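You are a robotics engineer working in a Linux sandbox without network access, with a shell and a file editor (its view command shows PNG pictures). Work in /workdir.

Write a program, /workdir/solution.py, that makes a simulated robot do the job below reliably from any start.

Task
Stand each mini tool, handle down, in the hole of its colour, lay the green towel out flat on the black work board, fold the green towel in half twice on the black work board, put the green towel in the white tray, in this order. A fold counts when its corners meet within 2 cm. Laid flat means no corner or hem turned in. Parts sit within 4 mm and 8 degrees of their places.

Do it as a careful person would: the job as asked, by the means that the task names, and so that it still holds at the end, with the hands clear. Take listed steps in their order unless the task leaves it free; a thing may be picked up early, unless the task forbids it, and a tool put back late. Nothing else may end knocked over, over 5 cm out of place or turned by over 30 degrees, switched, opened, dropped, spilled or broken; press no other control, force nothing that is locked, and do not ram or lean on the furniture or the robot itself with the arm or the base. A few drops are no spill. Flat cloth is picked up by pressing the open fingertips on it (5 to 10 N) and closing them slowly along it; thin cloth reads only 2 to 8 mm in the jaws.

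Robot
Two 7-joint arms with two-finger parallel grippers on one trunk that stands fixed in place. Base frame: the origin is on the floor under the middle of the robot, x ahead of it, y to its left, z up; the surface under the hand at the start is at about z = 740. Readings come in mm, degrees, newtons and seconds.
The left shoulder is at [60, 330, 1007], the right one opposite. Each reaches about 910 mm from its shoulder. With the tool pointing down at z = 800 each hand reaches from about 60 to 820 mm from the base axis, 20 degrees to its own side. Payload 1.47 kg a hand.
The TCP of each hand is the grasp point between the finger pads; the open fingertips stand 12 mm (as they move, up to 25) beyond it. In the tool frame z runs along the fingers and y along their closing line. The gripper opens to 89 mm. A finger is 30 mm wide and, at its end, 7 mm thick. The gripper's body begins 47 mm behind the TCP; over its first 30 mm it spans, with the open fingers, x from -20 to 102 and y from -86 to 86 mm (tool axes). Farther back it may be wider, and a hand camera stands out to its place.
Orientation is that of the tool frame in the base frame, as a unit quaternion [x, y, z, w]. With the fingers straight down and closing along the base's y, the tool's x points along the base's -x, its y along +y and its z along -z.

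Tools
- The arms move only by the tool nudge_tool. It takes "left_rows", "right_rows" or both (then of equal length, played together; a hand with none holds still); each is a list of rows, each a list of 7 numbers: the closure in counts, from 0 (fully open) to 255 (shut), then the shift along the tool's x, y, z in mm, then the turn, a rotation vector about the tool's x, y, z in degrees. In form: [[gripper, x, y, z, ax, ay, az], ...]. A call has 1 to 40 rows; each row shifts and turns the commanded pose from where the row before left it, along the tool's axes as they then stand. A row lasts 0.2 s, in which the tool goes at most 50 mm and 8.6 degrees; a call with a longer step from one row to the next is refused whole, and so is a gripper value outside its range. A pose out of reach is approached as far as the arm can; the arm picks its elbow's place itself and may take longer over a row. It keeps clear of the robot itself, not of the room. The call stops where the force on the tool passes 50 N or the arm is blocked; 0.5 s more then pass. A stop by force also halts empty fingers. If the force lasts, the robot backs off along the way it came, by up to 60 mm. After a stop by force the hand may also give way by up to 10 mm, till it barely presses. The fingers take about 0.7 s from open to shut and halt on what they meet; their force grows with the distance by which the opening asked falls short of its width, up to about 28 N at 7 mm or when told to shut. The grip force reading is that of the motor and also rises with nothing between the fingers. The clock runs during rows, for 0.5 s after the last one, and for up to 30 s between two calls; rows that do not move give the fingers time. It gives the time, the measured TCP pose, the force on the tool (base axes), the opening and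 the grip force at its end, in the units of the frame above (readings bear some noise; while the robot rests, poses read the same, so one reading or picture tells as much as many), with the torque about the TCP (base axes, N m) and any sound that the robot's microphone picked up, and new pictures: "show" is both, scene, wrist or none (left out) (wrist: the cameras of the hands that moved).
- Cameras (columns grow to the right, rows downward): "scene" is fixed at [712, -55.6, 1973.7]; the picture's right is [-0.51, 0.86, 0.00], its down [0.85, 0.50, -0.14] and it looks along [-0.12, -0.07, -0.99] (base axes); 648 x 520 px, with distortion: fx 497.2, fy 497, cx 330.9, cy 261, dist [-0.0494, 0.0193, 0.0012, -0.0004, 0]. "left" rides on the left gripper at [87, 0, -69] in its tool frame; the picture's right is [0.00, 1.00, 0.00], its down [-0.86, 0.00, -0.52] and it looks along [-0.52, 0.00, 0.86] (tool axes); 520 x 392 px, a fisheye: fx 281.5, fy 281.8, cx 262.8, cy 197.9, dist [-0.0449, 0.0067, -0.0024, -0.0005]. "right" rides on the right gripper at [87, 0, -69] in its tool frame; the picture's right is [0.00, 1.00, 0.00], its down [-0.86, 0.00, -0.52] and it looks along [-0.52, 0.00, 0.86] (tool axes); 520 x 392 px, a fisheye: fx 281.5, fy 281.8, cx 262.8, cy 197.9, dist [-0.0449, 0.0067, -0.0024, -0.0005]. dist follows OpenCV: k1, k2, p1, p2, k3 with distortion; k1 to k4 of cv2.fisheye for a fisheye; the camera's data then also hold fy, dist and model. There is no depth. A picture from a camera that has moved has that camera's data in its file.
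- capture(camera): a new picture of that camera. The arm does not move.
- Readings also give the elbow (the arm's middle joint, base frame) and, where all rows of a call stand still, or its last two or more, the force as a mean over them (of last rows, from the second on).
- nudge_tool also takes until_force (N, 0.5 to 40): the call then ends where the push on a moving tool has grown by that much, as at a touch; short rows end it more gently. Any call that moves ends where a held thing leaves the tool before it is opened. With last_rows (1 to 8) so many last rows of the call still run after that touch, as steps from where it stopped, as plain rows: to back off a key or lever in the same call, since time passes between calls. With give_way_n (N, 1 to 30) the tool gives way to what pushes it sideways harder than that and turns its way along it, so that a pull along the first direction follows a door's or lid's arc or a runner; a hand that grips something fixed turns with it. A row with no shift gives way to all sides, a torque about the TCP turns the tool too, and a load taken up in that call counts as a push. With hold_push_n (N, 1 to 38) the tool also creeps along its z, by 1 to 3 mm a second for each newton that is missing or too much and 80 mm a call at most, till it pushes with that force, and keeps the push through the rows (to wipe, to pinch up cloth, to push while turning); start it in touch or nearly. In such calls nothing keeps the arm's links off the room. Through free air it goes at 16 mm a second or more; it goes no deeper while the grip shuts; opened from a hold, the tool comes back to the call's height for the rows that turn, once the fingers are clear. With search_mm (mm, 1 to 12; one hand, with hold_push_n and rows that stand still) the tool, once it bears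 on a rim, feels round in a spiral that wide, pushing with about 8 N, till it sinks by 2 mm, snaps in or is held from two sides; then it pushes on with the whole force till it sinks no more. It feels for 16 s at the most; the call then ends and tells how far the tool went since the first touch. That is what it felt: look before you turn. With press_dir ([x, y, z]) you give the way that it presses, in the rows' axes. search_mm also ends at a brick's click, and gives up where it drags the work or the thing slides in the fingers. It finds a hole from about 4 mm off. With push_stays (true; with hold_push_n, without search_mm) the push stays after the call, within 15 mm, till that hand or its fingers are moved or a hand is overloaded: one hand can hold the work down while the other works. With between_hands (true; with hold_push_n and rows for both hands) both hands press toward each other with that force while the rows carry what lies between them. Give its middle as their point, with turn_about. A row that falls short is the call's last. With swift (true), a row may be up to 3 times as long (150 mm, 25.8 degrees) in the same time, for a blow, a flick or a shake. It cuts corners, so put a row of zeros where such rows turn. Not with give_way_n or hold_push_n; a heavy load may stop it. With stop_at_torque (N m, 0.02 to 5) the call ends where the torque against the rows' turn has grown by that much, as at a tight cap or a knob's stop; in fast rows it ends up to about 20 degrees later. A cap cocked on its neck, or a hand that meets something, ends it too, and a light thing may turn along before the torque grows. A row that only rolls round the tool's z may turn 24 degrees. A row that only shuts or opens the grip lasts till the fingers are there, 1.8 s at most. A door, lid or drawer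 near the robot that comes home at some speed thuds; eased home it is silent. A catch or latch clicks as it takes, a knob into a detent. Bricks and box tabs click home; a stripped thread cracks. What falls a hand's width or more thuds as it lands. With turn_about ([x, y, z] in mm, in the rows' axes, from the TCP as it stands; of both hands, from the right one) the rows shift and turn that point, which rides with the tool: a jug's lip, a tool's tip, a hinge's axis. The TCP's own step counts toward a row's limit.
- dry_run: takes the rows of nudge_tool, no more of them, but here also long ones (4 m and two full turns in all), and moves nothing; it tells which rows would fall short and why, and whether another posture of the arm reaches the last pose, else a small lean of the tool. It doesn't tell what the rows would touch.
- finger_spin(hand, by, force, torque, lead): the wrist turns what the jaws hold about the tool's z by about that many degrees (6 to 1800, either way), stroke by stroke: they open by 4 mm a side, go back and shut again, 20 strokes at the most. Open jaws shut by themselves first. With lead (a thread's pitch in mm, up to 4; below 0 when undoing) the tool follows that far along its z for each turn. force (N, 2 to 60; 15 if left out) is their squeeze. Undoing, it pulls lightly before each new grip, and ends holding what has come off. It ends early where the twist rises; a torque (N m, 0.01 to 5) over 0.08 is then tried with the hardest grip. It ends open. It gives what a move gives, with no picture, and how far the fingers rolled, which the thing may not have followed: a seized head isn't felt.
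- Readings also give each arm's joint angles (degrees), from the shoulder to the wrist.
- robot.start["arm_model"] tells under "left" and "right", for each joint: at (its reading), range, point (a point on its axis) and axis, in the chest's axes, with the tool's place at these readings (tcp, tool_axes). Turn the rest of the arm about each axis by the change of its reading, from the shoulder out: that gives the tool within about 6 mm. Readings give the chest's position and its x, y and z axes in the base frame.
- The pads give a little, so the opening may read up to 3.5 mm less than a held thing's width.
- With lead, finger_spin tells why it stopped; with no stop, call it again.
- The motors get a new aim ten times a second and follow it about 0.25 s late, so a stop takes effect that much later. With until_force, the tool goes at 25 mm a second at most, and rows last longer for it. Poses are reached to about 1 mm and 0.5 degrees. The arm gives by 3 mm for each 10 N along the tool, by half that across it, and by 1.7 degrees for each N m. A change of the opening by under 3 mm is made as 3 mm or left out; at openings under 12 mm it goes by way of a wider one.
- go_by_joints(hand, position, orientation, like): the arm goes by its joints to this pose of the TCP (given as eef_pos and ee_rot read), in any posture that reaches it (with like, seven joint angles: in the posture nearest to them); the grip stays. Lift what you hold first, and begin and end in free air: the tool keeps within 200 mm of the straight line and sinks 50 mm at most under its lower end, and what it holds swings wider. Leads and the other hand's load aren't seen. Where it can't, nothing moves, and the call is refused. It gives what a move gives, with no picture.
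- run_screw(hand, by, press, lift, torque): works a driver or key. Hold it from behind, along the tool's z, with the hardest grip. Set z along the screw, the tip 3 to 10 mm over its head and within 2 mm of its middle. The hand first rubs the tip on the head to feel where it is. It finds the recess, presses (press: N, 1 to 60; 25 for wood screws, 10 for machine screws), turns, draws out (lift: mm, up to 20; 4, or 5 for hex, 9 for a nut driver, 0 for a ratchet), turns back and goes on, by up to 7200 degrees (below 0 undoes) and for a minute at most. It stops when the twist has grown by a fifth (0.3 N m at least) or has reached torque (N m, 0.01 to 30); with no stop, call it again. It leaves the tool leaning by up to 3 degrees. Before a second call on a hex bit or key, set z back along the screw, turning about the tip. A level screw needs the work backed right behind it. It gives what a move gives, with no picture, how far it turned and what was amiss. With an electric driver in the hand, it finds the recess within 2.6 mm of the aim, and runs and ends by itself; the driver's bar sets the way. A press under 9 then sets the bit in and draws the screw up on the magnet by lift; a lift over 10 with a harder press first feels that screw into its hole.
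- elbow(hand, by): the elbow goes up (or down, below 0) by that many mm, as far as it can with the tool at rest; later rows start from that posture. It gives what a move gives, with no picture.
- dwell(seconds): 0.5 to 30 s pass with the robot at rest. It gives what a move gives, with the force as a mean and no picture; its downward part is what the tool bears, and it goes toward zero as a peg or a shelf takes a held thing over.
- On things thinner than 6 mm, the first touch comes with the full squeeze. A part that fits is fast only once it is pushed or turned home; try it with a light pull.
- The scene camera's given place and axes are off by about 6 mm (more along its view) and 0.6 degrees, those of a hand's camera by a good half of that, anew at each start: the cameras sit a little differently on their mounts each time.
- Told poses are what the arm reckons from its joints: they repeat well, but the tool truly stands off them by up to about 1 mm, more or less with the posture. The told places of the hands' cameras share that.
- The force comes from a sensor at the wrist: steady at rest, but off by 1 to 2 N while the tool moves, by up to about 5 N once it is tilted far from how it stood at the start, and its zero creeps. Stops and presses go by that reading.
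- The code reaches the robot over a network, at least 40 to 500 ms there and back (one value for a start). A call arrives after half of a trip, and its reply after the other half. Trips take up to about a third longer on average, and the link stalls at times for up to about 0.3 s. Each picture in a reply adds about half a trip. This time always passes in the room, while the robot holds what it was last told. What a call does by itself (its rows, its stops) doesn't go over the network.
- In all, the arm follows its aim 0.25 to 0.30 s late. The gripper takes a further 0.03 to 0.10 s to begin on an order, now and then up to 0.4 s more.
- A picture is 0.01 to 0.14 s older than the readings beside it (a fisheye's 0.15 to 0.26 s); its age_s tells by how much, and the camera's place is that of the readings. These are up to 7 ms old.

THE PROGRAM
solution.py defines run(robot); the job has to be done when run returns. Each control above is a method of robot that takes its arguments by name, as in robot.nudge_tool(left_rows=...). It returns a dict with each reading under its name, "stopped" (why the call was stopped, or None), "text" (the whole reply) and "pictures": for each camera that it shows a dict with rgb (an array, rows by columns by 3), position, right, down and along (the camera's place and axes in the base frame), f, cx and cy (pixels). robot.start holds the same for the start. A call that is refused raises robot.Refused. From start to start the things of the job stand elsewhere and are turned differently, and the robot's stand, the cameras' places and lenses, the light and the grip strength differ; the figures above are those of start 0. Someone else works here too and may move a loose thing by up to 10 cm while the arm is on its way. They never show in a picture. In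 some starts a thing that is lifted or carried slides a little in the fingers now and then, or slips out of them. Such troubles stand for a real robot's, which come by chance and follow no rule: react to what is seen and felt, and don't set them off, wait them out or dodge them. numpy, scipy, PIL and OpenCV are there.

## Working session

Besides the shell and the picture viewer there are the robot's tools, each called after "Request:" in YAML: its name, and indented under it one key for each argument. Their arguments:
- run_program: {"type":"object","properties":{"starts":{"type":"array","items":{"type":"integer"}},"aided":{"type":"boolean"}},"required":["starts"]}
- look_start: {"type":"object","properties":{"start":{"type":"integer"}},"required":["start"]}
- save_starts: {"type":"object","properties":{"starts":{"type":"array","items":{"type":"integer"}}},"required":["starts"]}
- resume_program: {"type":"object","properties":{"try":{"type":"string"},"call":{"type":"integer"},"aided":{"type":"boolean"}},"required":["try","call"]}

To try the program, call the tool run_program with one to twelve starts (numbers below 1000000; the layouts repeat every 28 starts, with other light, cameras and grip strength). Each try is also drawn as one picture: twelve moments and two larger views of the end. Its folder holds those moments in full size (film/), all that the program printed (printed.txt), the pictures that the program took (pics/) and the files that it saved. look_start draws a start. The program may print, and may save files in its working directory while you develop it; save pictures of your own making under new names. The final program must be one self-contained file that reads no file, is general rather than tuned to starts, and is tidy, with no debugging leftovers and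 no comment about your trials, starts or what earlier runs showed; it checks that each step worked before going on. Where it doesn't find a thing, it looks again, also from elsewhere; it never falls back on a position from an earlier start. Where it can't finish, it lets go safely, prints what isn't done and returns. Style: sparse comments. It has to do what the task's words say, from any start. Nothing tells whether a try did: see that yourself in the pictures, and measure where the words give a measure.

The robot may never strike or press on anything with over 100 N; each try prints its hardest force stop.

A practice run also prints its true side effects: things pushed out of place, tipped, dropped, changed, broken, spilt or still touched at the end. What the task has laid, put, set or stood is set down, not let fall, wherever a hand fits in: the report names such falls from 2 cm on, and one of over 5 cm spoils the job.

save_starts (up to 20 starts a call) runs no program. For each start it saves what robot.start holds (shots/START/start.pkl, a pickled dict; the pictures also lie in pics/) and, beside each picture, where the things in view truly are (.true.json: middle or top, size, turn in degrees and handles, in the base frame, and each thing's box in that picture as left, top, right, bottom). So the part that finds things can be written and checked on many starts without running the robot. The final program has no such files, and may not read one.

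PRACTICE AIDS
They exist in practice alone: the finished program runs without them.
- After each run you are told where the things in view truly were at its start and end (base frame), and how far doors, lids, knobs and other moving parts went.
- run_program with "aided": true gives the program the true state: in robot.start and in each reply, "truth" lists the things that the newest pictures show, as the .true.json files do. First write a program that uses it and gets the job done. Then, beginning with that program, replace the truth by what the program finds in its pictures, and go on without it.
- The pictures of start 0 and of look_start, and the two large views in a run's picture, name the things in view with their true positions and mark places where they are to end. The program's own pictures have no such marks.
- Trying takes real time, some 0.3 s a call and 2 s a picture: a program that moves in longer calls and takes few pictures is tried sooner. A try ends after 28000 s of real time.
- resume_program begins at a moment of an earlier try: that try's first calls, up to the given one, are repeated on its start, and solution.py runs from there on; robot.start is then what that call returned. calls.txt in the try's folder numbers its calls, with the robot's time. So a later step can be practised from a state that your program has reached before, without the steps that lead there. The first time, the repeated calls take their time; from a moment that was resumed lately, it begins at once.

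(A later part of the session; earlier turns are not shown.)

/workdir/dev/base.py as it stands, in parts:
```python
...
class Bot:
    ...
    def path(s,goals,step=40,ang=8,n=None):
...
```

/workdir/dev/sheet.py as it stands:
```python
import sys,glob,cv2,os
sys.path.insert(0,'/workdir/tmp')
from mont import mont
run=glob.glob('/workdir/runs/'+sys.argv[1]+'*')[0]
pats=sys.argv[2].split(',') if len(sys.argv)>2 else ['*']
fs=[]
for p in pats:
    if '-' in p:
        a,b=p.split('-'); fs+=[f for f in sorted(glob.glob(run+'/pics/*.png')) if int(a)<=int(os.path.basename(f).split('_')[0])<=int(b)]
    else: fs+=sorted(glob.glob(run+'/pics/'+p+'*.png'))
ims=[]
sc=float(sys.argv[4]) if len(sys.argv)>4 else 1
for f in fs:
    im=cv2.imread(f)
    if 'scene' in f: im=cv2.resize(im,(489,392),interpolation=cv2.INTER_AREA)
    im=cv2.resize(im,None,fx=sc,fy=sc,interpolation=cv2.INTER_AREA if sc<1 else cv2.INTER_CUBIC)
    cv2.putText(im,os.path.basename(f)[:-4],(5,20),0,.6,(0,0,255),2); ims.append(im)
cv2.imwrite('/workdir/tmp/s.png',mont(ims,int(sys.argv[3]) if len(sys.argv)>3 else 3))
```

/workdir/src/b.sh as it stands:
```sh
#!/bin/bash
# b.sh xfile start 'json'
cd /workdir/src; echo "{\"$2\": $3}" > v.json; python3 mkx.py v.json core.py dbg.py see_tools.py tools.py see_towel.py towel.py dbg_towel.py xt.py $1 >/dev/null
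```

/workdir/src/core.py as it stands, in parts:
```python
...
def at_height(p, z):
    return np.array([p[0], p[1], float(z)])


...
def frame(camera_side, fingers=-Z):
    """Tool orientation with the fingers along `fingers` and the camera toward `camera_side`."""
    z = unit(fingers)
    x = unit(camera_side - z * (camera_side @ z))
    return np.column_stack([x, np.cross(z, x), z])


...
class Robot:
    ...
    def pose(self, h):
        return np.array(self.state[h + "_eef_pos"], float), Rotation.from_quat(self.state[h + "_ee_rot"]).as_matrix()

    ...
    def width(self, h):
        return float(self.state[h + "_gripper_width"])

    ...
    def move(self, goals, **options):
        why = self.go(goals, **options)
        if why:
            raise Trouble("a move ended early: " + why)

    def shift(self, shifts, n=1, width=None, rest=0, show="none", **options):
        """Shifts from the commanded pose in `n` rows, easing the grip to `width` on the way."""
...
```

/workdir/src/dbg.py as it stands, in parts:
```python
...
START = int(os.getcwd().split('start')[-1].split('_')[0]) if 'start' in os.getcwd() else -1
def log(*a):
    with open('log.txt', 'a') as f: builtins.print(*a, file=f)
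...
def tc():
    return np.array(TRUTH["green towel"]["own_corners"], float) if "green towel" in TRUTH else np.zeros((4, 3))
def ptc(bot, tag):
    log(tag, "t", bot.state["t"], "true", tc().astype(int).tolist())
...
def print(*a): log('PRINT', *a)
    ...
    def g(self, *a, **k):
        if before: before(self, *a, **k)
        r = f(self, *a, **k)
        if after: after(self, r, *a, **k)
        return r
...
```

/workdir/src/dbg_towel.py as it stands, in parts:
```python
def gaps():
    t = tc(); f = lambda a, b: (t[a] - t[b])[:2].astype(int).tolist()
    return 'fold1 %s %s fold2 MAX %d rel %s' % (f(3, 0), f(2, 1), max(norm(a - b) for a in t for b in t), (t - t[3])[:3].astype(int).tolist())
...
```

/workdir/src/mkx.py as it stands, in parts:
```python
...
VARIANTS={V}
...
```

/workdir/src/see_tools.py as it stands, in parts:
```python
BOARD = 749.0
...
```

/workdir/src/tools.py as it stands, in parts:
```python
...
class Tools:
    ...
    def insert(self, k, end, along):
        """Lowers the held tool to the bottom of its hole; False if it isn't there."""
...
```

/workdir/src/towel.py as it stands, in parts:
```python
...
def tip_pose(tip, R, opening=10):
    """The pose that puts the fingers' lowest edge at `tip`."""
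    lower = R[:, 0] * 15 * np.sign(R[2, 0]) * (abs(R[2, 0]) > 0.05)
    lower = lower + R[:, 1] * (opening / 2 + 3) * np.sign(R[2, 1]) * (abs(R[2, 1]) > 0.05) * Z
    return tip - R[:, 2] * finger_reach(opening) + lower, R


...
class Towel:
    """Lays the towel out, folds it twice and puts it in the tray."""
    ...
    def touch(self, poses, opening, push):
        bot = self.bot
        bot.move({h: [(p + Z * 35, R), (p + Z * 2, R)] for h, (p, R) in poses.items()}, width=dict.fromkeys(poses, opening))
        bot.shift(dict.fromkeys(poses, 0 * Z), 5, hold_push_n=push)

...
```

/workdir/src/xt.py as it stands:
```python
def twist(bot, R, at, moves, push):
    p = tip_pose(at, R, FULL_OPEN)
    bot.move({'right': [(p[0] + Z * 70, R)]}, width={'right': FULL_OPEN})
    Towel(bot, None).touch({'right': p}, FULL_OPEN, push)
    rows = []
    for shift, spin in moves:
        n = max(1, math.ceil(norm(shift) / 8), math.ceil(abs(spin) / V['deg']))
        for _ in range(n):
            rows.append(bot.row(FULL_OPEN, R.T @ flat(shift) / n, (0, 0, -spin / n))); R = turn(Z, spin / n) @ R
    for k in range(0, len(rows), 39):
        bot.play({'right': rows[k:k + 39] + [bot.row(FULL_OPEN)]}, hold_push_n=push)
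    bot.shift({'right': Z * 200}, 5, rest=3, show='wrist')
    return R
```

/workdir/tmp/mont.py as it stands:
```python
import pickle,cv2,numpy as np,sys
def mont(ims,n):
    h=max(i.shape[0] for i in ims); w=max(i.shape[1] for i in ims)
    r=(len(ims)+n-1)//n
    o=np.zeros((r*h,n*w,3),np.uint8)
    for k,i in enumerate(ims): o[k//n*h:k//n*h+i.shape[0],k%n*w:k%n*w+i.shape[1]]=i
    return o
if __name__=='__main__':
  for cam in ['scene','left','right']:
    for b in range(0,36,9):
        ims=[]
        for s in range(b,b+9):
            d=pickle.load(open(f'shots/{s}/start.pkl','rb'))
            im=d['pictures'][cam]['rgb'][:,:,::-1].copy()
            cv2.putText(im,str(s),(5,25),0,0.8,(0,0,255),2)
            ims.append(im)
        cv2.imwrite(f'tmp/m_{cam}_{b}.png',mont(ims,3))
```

```bash
cd /workdir; cat > src/rep.sh <<'E'
#!/bin/bash
cd /workdir; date; for d in runs/$1_start*; do echo "== ${d#runs/}"; grep -hE "${2:-^\{|GAP|stopped|Error|Trouble|raised l|Refused|PRINT|SHORT|OFF|ready|laid MAX|laid  MAX}" $d/log.txt | sed -E "s/ t [0-9.]+ true \[\[.*//; s/p\[[^]]*\] F\[[^]]*\] //g; s/'//g; s/ g[0-9]+//g; s/ +/ /g; s/ real [0-9]+//; s/ My.*//; s/l w[3-9][0-9].[0-9] \| //" | tr '\n' ';' ; echo; done
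E
sh src/rep.sh 039
```

```text
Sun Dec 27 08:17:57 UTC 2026
== 039_start197
{s: 0}; OFF [0.2, 0.7]; raised l w2.3 | r w2.3;GAP1 fold1 [8, -3] [3, -3] [210. 212.] [300. 306.]; raised l w2.3 | r w2.9;GAP2 MAX 22 rel [[4, 8, 1], [19, 12, 0], [-2, 9, 8]] [161. 162.] [215. 201.]; ready MAX 22 rel [[3, 7, 1], [19, 12, 0], [-2, 9, 8]]; raised r w3.5; laid MAX 55 rel [[-28, 38, 0], [-28, 48, 0], [-35, 31, 6]];GAP3 MAX 55 rel [[-31, 36, 0], [-33, 45, 0], [-38, 27, 5]] [175. 186.] [159. 150.] t 260;
== 039_start198
{drape: 1, s: 0}; OFF [-0.1, -0.5]; raised l w2.3 | r w2.3;GAP1 fold1 [5, -6] [6, -6] [210. 209.] [300. 309.]; raised l w2.3 | r w2.9;GAP2 MAX 13 rel [[9, 6, 1], [9, 5, 3], [-3, 2, 5]] [156. 146.] [212. 207.]; ready MAX 13 rel [[8, 6, 1], [8, 6, 3], [-5, 3, 5]]; raised r w12.5; laid MAX 130 rel [[4, 102, -19], [12, 97, -17], [-33, -22, -5]];GAP3 MAX 129 rel [[4, 102, -19], [12, 97, -17], [-34, -21, -5]] [102. 164.] [252. 195.] t 293;
== 039_start200
{s: 0}; OFF [-3.4, 0.4]; raised l w2.4 | r w2.4;GAP1 fold1 [-31, -28] [5, -28] [224. 208.] [298. 308.]; raised l w1.9 | r w2.4;GAP2 MAX 204 rel [[28, -29, 0], [-100, -178, 4], [2, -4, 2]] [145. 129.] [230. 222.]; ready MAX 202 rel [[25, -31, 0], [-113, -168, 4], [-3, -2, 2]]; raised r w12.5; laid MAX 142 rel [[53, 89, -37], [120, -36, -20], [47, -11, 9]];GAP3 MAX 142 rel [[52, 89, -40], [120, -35, -21], [49, -13, 5]] [150. 136.] [212. 178.] t 251;
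== 039_start202
{drape: 1, s: 0}; OFF [-2.7, -1.5]; raised l w2.5 | r w2.5;GAP1 fold1 [7, -5] [5, -5] [209. 211.] [299. 304.]; raised l w2.9 | r w2.9;GAP2 MAX 14 rel [[7, 8, 1], [6, 8, 3], [-7, 5, 5]] [154. 145.] [214. 205.]; ready MAX 14 rel [[7, 8, 1], [5, 9, 3], [-7, 5, 5]]; raised r w13.3; laid MAX 158 rel [[41, 132, -4], [51, 127, -2], [-17, -13, 25]];GAP3 MAX 154 rel [[42, 131, -4], [53, 126, -2], [-14, -13, 6]] [114. 136.] [280. 205.] t 302;
== 039_start206
{f3: 50, over3: 24, s: 0}; OFF [-1.5, -2.9]; raised l w2.3 | r w2.3;GAP1 fold1 [10, -3] [5, -3] [211. 212.] [302. 309.]; raised l w2.3 | r w2.7;GAP2 MAX 25 rel [[4, 9, 1], [20, 9, 0], [-5, 8, 7]] [165. 158.] [214. 202.]; ready MAX 26 rel [[4, 9, 1], [20, 8, 0], [-6, 8, 7]]; raised r w3.4; laid MAX 47 rel [[-35, 19, 0], [-30, 37, 0], [-31, 22, 6]];GAP3 MAX 51 rel [[-35, 22, 0], [-32, 40, 0], [-33, 26, 6]] [190. 208.] [160. 167.] t 239;
== 039_start208
{drape: 1, f3: 50, over3: 24, s: -100}; OFF [-1.5, 0.1]; raised l w2.7 | r w2.7;GAP1 fold1 [5, -7] [4, -6] [208. 212.] [301. 304.]; raised l w2.7 | r w2.7;GAP2 MAX 21 rel [[8, 6, 1], [17, 13, 3], [10, 8, 5]] [156. 160.] [215. 199.]; ready MAX 20 rel [[9, 5, 1], [16, 12, 3], [10, 8, 5]]; raised r w3.6; laid MAX 22 rel [[-16, 1, 0], [-21, 8, 2], [-13, -2, 5]];GAP3 MAX 22 rel [[-15, 1, 0], [-21, 8, 2], [-14, -4, 5]] [197. 203.] [151. 164.] t 254;
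== 039_start209
{in3: 125, s: 0}; OFF [-2.6, -0.2]; raised l w2.9 | r w2.4;GAP1 fold1 [6, -6] [5, -6] [211. 211.] [300. 307.]; raised l w2.4 | r w2.9;GAP2 MAX 13 rel [[9, 7, 1], [10, 7, 3], [-3, 6, 5]] [154. 144.] [212. 205.]; ready MAX 13 rel [[9, 7, 1], [9, 7, 3], [-4, 5, 5]]; raised r w5.3; laid MAX 87 rel [[-84, 23, 0], [-82, 22, 2], [-83, 5, 4]];GAP3 MAX 87 rel [[-85, 22, 0], [-83, 21, 2], [-83, 4, 4]] [203. 186.] [126. 142.] t 257;
== 039_start211
{drape: 1, in3: 125, s: -50}; OFF [-0.9, -1.6]; raised l w2.3 | r w2.3;GAP1 fold1 [11, -1] [5, -1] [211. 212.] [301. 307.]; raised l w2.3 | r w2.9;GAP2 MAX 13 rel [[3, 11, 0], [3, 10, 4], [-9, 8, 6]] [151. 148.] [213. 210.]; ready MAX 14 rel [[2, 11, 1], [1, 10, 3], [-11, 7, 5]]; raised r w4.9; laid MAX 13 rel [[-12, 6, 1], [-5, 6, 3], [-3, -1, 5]];GAP3 MAX 13 rel [[-12, 6, 1], [-5, 6, 3], [-4, -2, 5]] [214. 200.] [149. 143.] t 255;
== 039_start212
{mode: D, s: -100}; OFF [1.2, 1.4]; raised l w2.3 | r w2.3;GAP1 fold1 [13, -1] [6, -1] [211. 213.] [300. 311.]; raised l w2.9 | r w2.9;GAP2 MAX 21 rel [[-4, 17, 0], [7, 17, 10], [-13, 10, 10]] [160. 126.] [212. 203.]; ready MAX 20 rel [[19, 3, 0], [16, -9, 0], [10, 9, 7]]; raised r w4.0; laid MAX 29 rel [[6, -22, 0], [29, -4, 0], [16, 2, 6]];GAP3 MAX 29 rel [[6, -22, 0], [29, -4, 0], [16, 2, 6]] [204. 220.] [130. 146.] t 263;
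== 039_start213
{mode: D, drape: 1, s: 0}; OFF [1.1, 1.7]; raised l w2.4 | r w2.4;GAP1 fold1 [10, -2] [4, -2] [213. 211.] [298. 308.]; raised l w2.4 | r w2.9;GAP2 MAX 16 rel [[4, 11, 0], [8, 14, 3], [-1, 8, 6]] [155. 156.] [212. 199.]; ready MAX 17 rel [[10, -4, 1], [15, -8, 3], [9, 1, 5]]; raised r w3.2; laid MAX 18 rel [[2, -18, 0], [12, -12, 2], [7, -1, 5]];GAP3 MAX 18 rel [[2, -18, 0], [12, -12, 2], [8, -1, 5]] [211. 194.] [147. 155.] t 268;
== 039_start214
{mode: D, f3: 31, over3: 17, s: 0}; OFF [0.3, -0.8]; raised l w2.4 | r w2.4;GAP1 fold1 [8, -4] [6, -4] [210. 211.] [300. 308.]; raised l w2.4 | r w2.8;GAP2 MAX 30 rel [[5, 8, 1], [30, 7, 0], [2, 4, 7]] [169. 160.] [215. 202.]; ready MAX 29 rel [[7, -5, 1], [6, -29, 0], [3, -3, 7]]; raised r w3.1; laid MAX 65 rel [[36, -30, 0], [33, -56, 0], [36, -28, 8]];GAP3 MAX 64 rel [[36, -30, 0], [36, -54, 0], [37, -28, 11]] [208. 202.] [161. 170.] t 253;
== 039_start216
{mode: D, drape: 1, f3: 31, over3: 17, s: 0}; OFF [-1.3, -2.5]; raised l w2.3 | r w2.3;GAP1 fold1 [7, -5] [4, -5] [210. 211.] [300. 300.]; raised l w2.3 | r w2.9;GAP2 MAX 13 rel [[8, 8, 1], [8, 7, 3], [-4, 4, 5]] [156. 146.] [212. 206.]; ready MAX 13 rel [[8, -7, 1], [8, -8, 3], [4, 5, 5]]; raised r w3.2; laid MAX 65 rel [[0, -40, 0], [34, 14, 0], [21, 22, 2]];GAP3 MAX 66 rel [[0, -39, 0], [35, 16, 0], [22, 24, 2]] [198. 212.] [118. 136.] t 244;
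```

```bash
cd /workdir; cat > dev/depth.py <<'E'
import sys,glob,re,json,numpy as np
np.set_printoptions(precision=0,suppress=True)
for pat in sys.argv[1:]:
  for d in sorted(glob.glob('/workdir/runs/%s_start*'%pat)):
    L=open(d+'/log.txt').read().split('\n')
    R=[i for i,l in enumerate(L) if l.startswith('  raised')]
    out=d.split('/')[-1]+' '
    for n,i in enumerate(R[1:3]):
        P=[np.array(m.split(),float) for m in re.findall(r'p\[([^\]]*)\]',L[i])]
        t=np.array(json.loads(L[i+1].split('true ')[1]),float)
        p=P[0] if n==0 else P[1]; tip=p-[0,0,25]
        out+=' | '+' '.join(str((t[k]-tip).astype(int).tolist()).replace(' ','') for k in ((1,2) if n==0 else (3,0,1,2)))
        g=[l for l in L if l.startswith('GAP%d'%(n+2))]
        if g: out+=' -> '+re.sub(r' ','',g[0].split('rel')[1].split(']]')[0])
    print(out)
E
python3 dev/depth.py 037 038; python3 dev/depth.py 039 | cut -d'|' -f1,2
```

```text
037_start140  | [0,15,18] [0,12,15] -> [[6,10,0],[6,10,4],[-6,6,6 | [-23,27,-14] [-22,38,0] [-5,50,22] [3,40,24] -> [[-4,7,1],[-20,13,0],[-18,-1,2
037_start143  | [0,14,18] [0,12,14] -> [[-1,15,0],[9,8,2],[-4,3,6 | [-21,40,-35] [-9,37,10] [-12,50,20] [3,36,24] -> [[-162,36,0],[-179,43,0],[-175,28,11
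037_start145  | [1,17,18] [0,14,17] -> [[4,9,1],[3,9,3],[-10,7,5 | [-21,42,-35] [-25,39,-1] [-11,46,-1] [3,40,20] -> [[-137,59,-6],[-138,61,-4],[-146,50,-4
037_start147  | [1,14,18] [0,10,16] -> [[7,10,1],[6,9,3],[-6,7,5 | [-6,41,8] [-8,47,16] [2,47,20] [3,38,20] -> [[-5,4,2],[-2,7,3],[0,-6,6
037_start148  | [1,15,18] [0,12,16] -> [[7,10,1],[7,9,3],[-4,4,5 | [-12,35,6] [-13,41,16] [-3,45,18] [10,34,19] -> [[-5,5,1],[-3,6,7],[4,-4,11
037_start149  | [0,12,17] [0,7,16]
037_start152  | [0,17,18] [-47,-31,-4] -> [[41,32,0],[39,33,2],[-50,-151,8 | [-1,9,-27] [-13,48,6] [-22,42,3] [132,-54,-21] -> [[-128,-14,0],[-140,-13,0],[67,-27,0
037_start154  | [0,13,20] [0,10,16] -> [[5,15,0],[5,13,2],[-6,8,5 | [-16,44,-31] [-9,50,12] [-8,49,16] [0,40,18] -> [[-139,53,-7],[-139,53,-5],[-137,41,-3
037_start162  | [1,16,19] [0,12,15] -> [[4,8,1],[8,8,3],[-2,0,5 | [-9,38,8] [-11,43,18] [-6,49,19] [3,40,19] -> [[-6,4,1],[-4,9,2],[0,-2,5
037_start164  | [0,15,19] [0,11,17] -> [[5,8,1],[21,7,2],[7,5,5 | [-19,27,-35] [-2,31,8] [-7,44,9] [8,28,23] -> [[-116,59,-1],[-130,71,0],[-129,56,7
037_start166  | [0,13,19] [0,11,17] -> [[1,12,1],[15,6,2],[6,4,4 | [-2,31,8] [0,34,20] [0,47,23] [8,38,22] -> [[-6,6,1],[-5,17,1],[-1,7,6
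037_start167  | [0,14,18] [0,9,16] -> [[6,10,1],[5,8,3],[-7,5,7 | [-13,35,3] [-10,43,5] [-5,45,6] [1,28,27] -> [[-1,8,0],[-11,9,2],[-13,-6,8
038_start169  | [0,14,19] [0,11,16] -> [[-1,14,0],[-2,7,3],[-15,-2,5 | [-6,46,9] [-2,34,28] [2,55,31] [3,38,28] -> [[-4,5,2],[2,11,2],[10,-6,12
038_start171  | [0,19,17] [0,-6,-1] -> [[17,8,0],[8,12,3],[21,-18,9 | [-25,44,-34] [-17,48,14] [-16,28,16] [2,56,12] -> [[-119,91,0],[-129,67,1],[-96,92,3
038_start173  | [1,16,19] [0,12,17] -> [[7,9,1],[9,9,3],[-5,6,5 | [-7,44,12] [-2,59,13] [0,53,33] [7,38,33] -> [[1,13,1],[-17,5,0],[-11,-10,4
038_start177  | [0,20,18] [0,17,17] -> [[6,8,1],[-2,14,3],[-14,12,5 | [-22,49,-28] [-30,54,-27] [-12,37,30] [0,31,32] -> [[23,49,0],[-161,88,0],[-160,76,2
038_start178  | [0,15,17] [0,6,14] -> [[6,8,1],[17,7,2],[7,1,5 | [-29,34,-35] [-12,36,0] [-5,47,35] [4,38,35] -> [[-126,69,3],[-126,80,1],[-123,71,5
038_start180  | [1,18,19] [0,10,15] -> [[3,12,1],[2,8,3],[-8,-4,5 | [-11,37,9] [-7,38,27] [-2,43,33] [7,39,27] -> [[-11,7,0],[-11,5,3],[-5,-6,6
038_start183  | [1,13,19] [0,10,14] -> [[-2,15,0],[1,14,1],[-16,2,9 | [-18,52,-32] [-9,52,18] [-10,47,35] [4,33,32] -> [[-135,38,0],[-152,34,0],[-149,12,6
038_start184  | [0,14,19] [0,10,16] -> [[-1,15,0],[-1,9,2],[-19,2,5 | [-12,39,9] [-1,40,0] [-7,37,42] [1,25,34] -> [[-11,-1,0],[-16,0,6],[-13,-21,5
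038_start185  | [0,15,17] [0,12,15] -> [[7,5,2],[-3,11,3],[-13,9,5 | [-18,47,-28] [-24,53,-27] [-20,23,10] [-2,28,31] -> [[39,39,0],[-173,20,0],[-172,12,1
038_start188  | [0,15,19] [0,12,16] -> [[6,10,1],[4,10,4],[-9,8,6 | [-15,45,-3] [-14,50,10] [-19,39,28] [4,39,38] -> [[-21,15,2],[-25,12,2],[-20,3,6
038_start191  | [1,16,18] [0,9,14] -> [[5,9,1],[4,9,3],[-5,2,5 | [-9,43,12] [-1,59,16] [-1,47,35] [0,41,33] -> [[0,13,1],[-18,0,0],[-14,-11,3
038_start194  | [1,6,18] [0,-2,16] -> [[11,14,1],[10,4,3],[-2,-5,5 | [-32,26,-25] [-13,46,-2] [-7,46,31] [1,38,31] -> [[-3,12,0],[-3,15,19],[2,2,26
039_start197  | [0,14,16] [0,11,15] -> [[4,8,1],[19,12,0],[-2,9,8 
039_start198  | [0,15,19] [0,10,17] -> [[9,6,1],[9,5,3],[-3,2,5 
039_start200  | [1,20,1] [0,17,15] -> [[28,-29,0],[-100,-178,4],[2,-4,2 
039_start202  | [0,16,18] [0,11,15] -> [[7,8,1],[6,8,3],[-7,5,5 
039_start206  | [0,14,16] [0,9,15] -> [[4,9,1],[20,9,0],[-5,8,7 
039_start208  | [1,20,18] [0,17,15] -> [[8,6,1],[17,13,3],[10,8,5 
039_start209  | [1,17,19] [0,12,17] -> [[9,7,1],[10,7,3],[-3,6,5 
039_start211  | [0,14,19] [0,12,17] -> [[3,11,0],[3,10,4],[-9,8,6 
039_start212  | [0,13,21] [0,11,16] -> [[-4,17,0],[7,17,10],[-13,10,10 
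039_start213  | [0,15,20] [0,12,15] -> [[4,11,0],[8,14,3],[-1,8,6 
039_start214  | [1,14,16] [0,8,14] -> [[5,8,1],[30,7,0],[2,4,7 
039_start216  | [0,16,18] [0,11,16] -> [[8,8,1],[8,7,3],[-4,4,5 
```

```bash
cd /workdir; grep -n "GAP2" -B2 runs/039_start202/log.txt | cut -c1-120; awk '$2>215 && $2<260' runs/039_start202/calls.txt | tr '\n' ';'; cat > src/x17.py <<'E'

V = {}
def run(robot):
    V.update(VARIANTS[START]); bot = Robot(robot); T = Towel(bot, None); ptc(bot, 'begin')
    for (ox, oy), side, w, push, n in V['tests']:
        t = tc(); c = at_height(t.mean(0) + [-75 + ox, -105 + oy, 0], BOARD + 4)
        R = frame({'X': X, 'Y': Y}[side]); pose = tip_pose(c, R, w)
        bot.move({'right': [(pose[0] + Z * 70, R)]}, width={'right': w})
        T.touch({'right': pose}, w, push)
        bot.shift({'right': X * 0.1}, n, width=0, rest=3, hold_push_n=push)
        w0 = bot.width('right')
        bot.shift({'right': Z * 18}, 2, rest=3, show='wrist')
        log((ox, oy), side, w, push, n, 'w', w0, bot.width('right'), gaps().split('fold2')[1])
        bot.shift({'right': -Z * 16}, 3)
        bot.shift({'right': X * 0.1}, 8, width=w, rest=2, hold_push_n=3)
        bot.shift({'right': Z * 80}, 3, rest=3, show='wrist'); log('    after', gaps().split('fold2')[1])
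E
src/b.sh x17.py 202 '{"tests": [[[0,0],"X",88,10,20],[[0,0],"X",88,25,20],[[0,0],"X",60,3,14],[[0,-50],"X",88,7,20],[[-30,0],"Y",88,7,20]]}'
```

```text
29-  laid t 202.6 true [[625, 22, 751], [600, 22, 778], [599, 19, 773], [617, 14, 750]]
30-  look t 219.0 centre [542.5 -77.2] yaw -3.4 [153.6 145. ] [214.1 204.6] area 0.251 true [[625, 22], [624, 22], [611,
31:GAP2  MAX 14 rel [[7, 8, 1], [6, 8, 3], [-7, 5, 5]] [154. 145.] [214. 205.]
70 217.2 s go_by_joints;71 219.0 s nudge_tool;72 223.1 s nudge_tool;73 227.4 s nudge_tool;74 229.0 s nudge_tool;75 231.0 s nudge_tool;76 235.0 s nudge_tool;77 236.6 s nudge_tool;78 238.9 s nudge_tool;79 240.9 s nudge_tool;80 242.5 s nudge_tool;81 244.5 s nudge_tool;82 246.1 s nudge_tool;83 247.7 s nudge_tool;84 249.9 s nudge_tool;85 251.6 s nudge_tool;86 256.9 s go_by_joints;87 258.1 s nudge_tool;
```

Request:
resume_program:
  try: "runs/039_start202"
  call: 71
  aided: true

```text
start 202: the program ran to its end; ended at 314 s after 12 calls; force stops 0; side effects: td towel is still touched; picture: runs/040_start202/film.png
truly, at the start (base frame, mm): mini trowel middle [485.0, 230.0, 756.0], turned 179.0 degrees; mini dibber middle [529.0, 234.0, 756.0], turned 179.0 degrees; mini rake middle [573.0, 232.0, 758.0], turned 179.0 degrees; mini brush middle [617.0, 236.0, 756.0], turned 178.0 degrees; mini spade middle [661.0, 234.0, 756.0], turned 179.0 degrees; mini lifter middle [705.0, 233.0, 756.0], turned 179.0 degrees; mini tamper middle [749.0, 238.0, 756.0], turned 179.0 degrees; mini pick middle [793.0, 232.0, 756.0], turned 180.0 degrees; green towel middle [669.0, -176.0, 750.0], its own corners [[460.0, -11.0, 750.0], [447.0, -311.0, 752.0], [869.0, -333.0, 750.0], [882.0, -33.0, 750.0]], 100%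 lying open; black work board top [725.0, -135.0, 749.0], turned -90.0 degrees; tray top [625.0, -460.0, 753.0], turned -90.0 degrees; black work board middle [725.0, -135.0, 744.0], turned -90.0 degrees; white tray middle [625.0, -460.0, 764.0], turned -90.0 degrees
truly, at the end (base frame, mm): mini trowel middle [485.0, 230.0, 756.0], turned 179.0 degrees; mini dibber middle [529.0, 234.0, 756.0], turned 179.0 degrees; mini rake middle [573.0, 232.0, 758.0], turned 179.0 degrees; mini brush middle [617.0, 236.0, 756.0], turned 178.0 degrees; mini spade middle [661.0, 234.0, 756.0], turned 179.0 degrees; mini lifter middle [705.0, 233.0, 756.0], turned 179.0 degrees; mini tamper middle [749.0, 238.0, 756.0], turned 179.0 degrees; mini pick middle [793.0, 232.0, 756.0], turned 180.0 degrees; green towel middle [552.0, -77.0, 761.0], its own corners [[632.0, -21.0, 751.0], [628.0, -22.0, 753.0], [622.0, -33.0, 755.0], [622.0, -7.0, 750.0]], 16% lying open; black work board top [725.0, -135.0, 749.0], turned -90.0 degrees; tray top [625.0, -460.0, 753.0], turned -90.0 degrees; black work board middle [725.0, -135.0, 744.0], turned -90.0 degrees; tool block middle [640.0, 93.0, 769.0], turned 0.0 degrees; white tray middle [625.0, -460.0, 764.0], turned -90.0 degrees
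```

```bash
cd /workdir; d=$(ls -d runs/04* | tail -1); echo $d; cat $d/log.txt; python3 dev/sheet.py $(basename $d) '*_right' 4 0.8
```

```text
runs/040_start202
begin t 219.0 true [[625, 22, 751], [624, 22, 753], [611, 19, 755], [618, 14, 750]]
(0, 0) X 88 10 20 w 12.2 10.8  MAX 25 rel [[10, -12, 2], [5, -13, 3], [-1, -25, 5]]
    after  MAX 25 rel [[10, -13, 2], [6, -14, 3], [-1, -25, 5]]
^^^^^^^^^^^^^^^^^^^^^^^^^^^^^^^^^^^^^^^^^^^^^^^^^^^
  File "solution.py", line 280, in shift
    return self.play(rows, show, **options)
           ~~~~~~~~~^^^^^^^^^^^^^^^^^^^^^^^
  File "solution.py", line 239, in play
    return self.note(self.api.nudge_tool(**{h + "_rows": r for h, r in rows.items()}, show=show, **options))
                     ~~~~~~~~~~~~~~~~~~~^^^^^^^^^^^^^^^^^^^^^^^^^^^^^^^^^^^^^^^^^^^^^^^^^^^^^^^^^^^^^^^^^^^
           ~~~~~~~~~~~~^^
Refused: the controller broke the call off; the robot may have moved

PRINT CRASH
```

View /workdir/tmp/s.png

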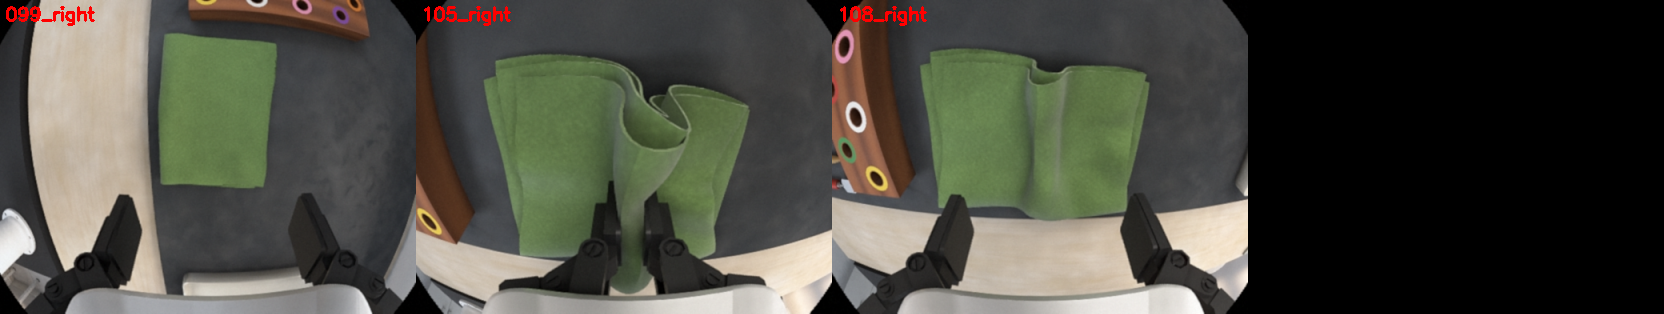

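```bash
cd /workdir; cat > dev/f4.py <<'E'
# f4.py RUN hand idx scale starts...
import sys,glob,cv2,os
sys.path.insert(0,'/workdir/tmp')
from mont import mont
run,hand=sys.argv[1:3]; idx=[int(i) for i in sys.argv[3].split(',')]; sc=float(sys.argv[4]); ims=[]
for s in sys.argv[5:]:
    fs=sorted(glob.glob('/workdir/runs/%s_start%s/pics/*_%s.png'%(run,s,hand)))
    for f in [fs[i] for i in idx]:
        im=cv2.imread(f)[20:330,30:490]; im=cv2.resize(im,None,fx=sc,fy=sc,interpolation=cv2.INTER_AREA)
        im=(255*(im/255.)**.8).astype('uint8')
        cv2.putText(im,s+' '+os.path.basename(f)[:-4],(5,20),0,.5,(0,0,255),2); ims.append(im)
cv2.imwrite('/workdir/tmp/s.png',mont(ims,len(idx)))
E
python3 dev/f4.py 039 left -4,-3,-2,-1 0.85 197 214 206 202 209
```

```text
(no output)
```

View /workdir/tmp/s.png

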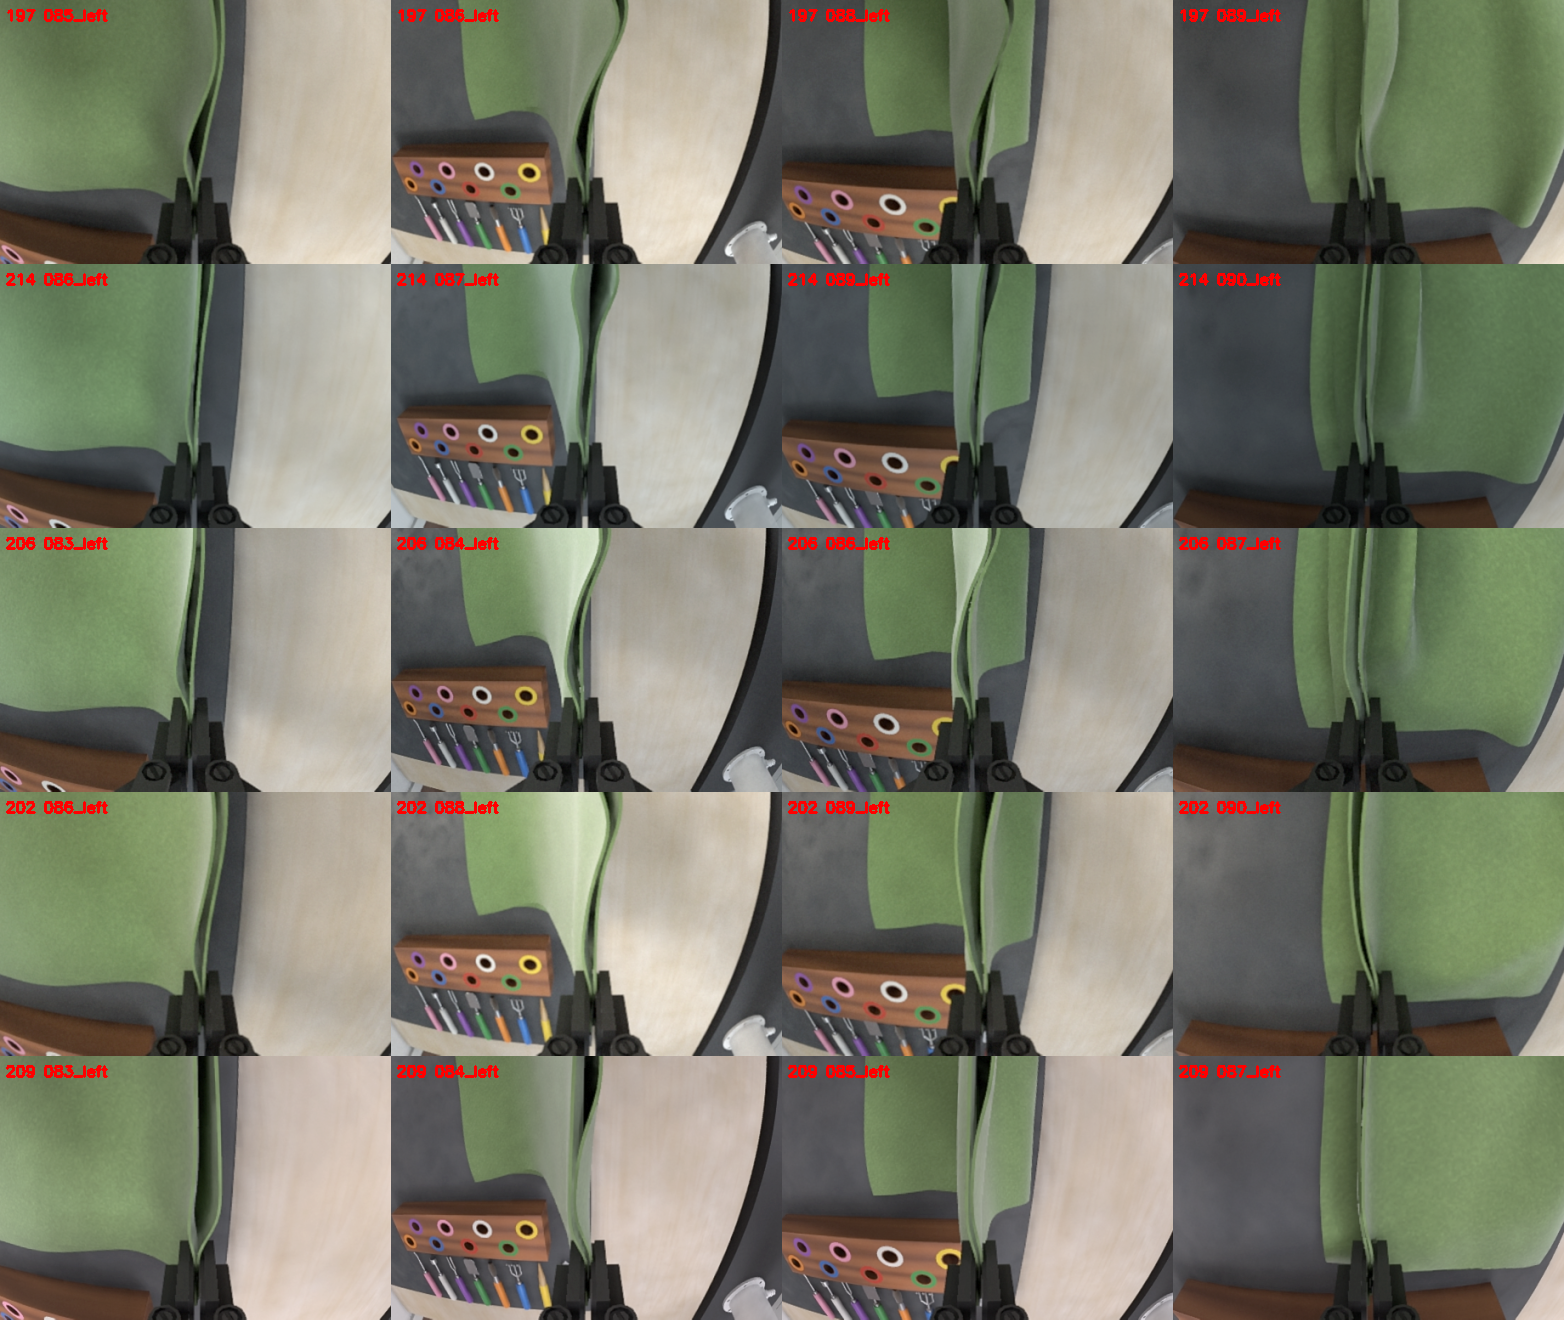

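```bash
cd /workdir; grep -h "GAP1" -B2 runs/039_start{197,202,209,211,213}/log.txt | cut -c1-190; python3 dev/f4.py 039 right -14,-13 0.9 202 209
```

```text
  laid t 109.9 true [[466, 12, 751], [465, -288, 754], [468, -291, 750], [474, 9, 750]]
  look t 118.1 centre [ 571.8 -143.8] yaw -1.4 [210.1 212.3] [300.  305.9] area 0.499 true [[466, 12], [465, -288], [468, -291], [474, 9]] err [103.6  -4.3]
GAP1 fold1 [8, -3] [3, -3]  [210. 212.] [300. 306.]
--
  laid t 119.6 true [[465, 15, 751], [464, -285, 754], [469, -290, 750], [472, 10, 750]]
  look t 128.8 centre [ 570.1 -139.9] yaw -1.7 [209.2 211.4] [299.  303.9] area 0.498 true [[465, 15], [464, -285], [469, -290], [472, 10]] err [102.6  -2.4]
GAP1 fold1 [7, -5] [5, -5]  [209. 211.] [299. 304.]
--
  laid t 104.6 true [[464, 11, 752], [464, -288, 754], [469, -294, 750], [470, 5, 750]]
  look t 112.6 centre [ 569.2 -141.9] yaw -0.8 [211.1 211.2] [300. 307.] area 0.502 true [[464, 11], [464, -288], [469, -294], [470, 5]] err [102.4  -0.4]
GAP1 fold1 [6, -6] [5, -6]  [211. 211.] [300. 307.]
--
  laid t 107.7 true [[462, -38, 751], [462, -338, 754], [467, -340, 750], [473, -39, 750]]
  look t 116.0 centre [ 567.6 -192.5] yaw -1.3 [211.1 212.2] [301.  306.9] area 0.501 true [[462, -38], [462, -338], [467, -339], [473, -39]] err [101.6  -4. ]
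GAP1 fold1 [11, -1] [5, -1]  [211. 212.] [301. 307.]
--
  laid t 105.9 true [[467, 12, 751], [466, -288, 754], [470, -290, 750], [478, 10, 750]]
  look t 114.0 centre [ 572.9 -143.5] yaw -1.7 [213.1 211.4] [298. 308.] area 0.502 true [[467, 12], [466, -288], [470, -290], [477, 10]] err [102.9  -4.5]
GAP1 fold1 [10, -2] [4, -2]  [213. 211.] [298. 308.]
```

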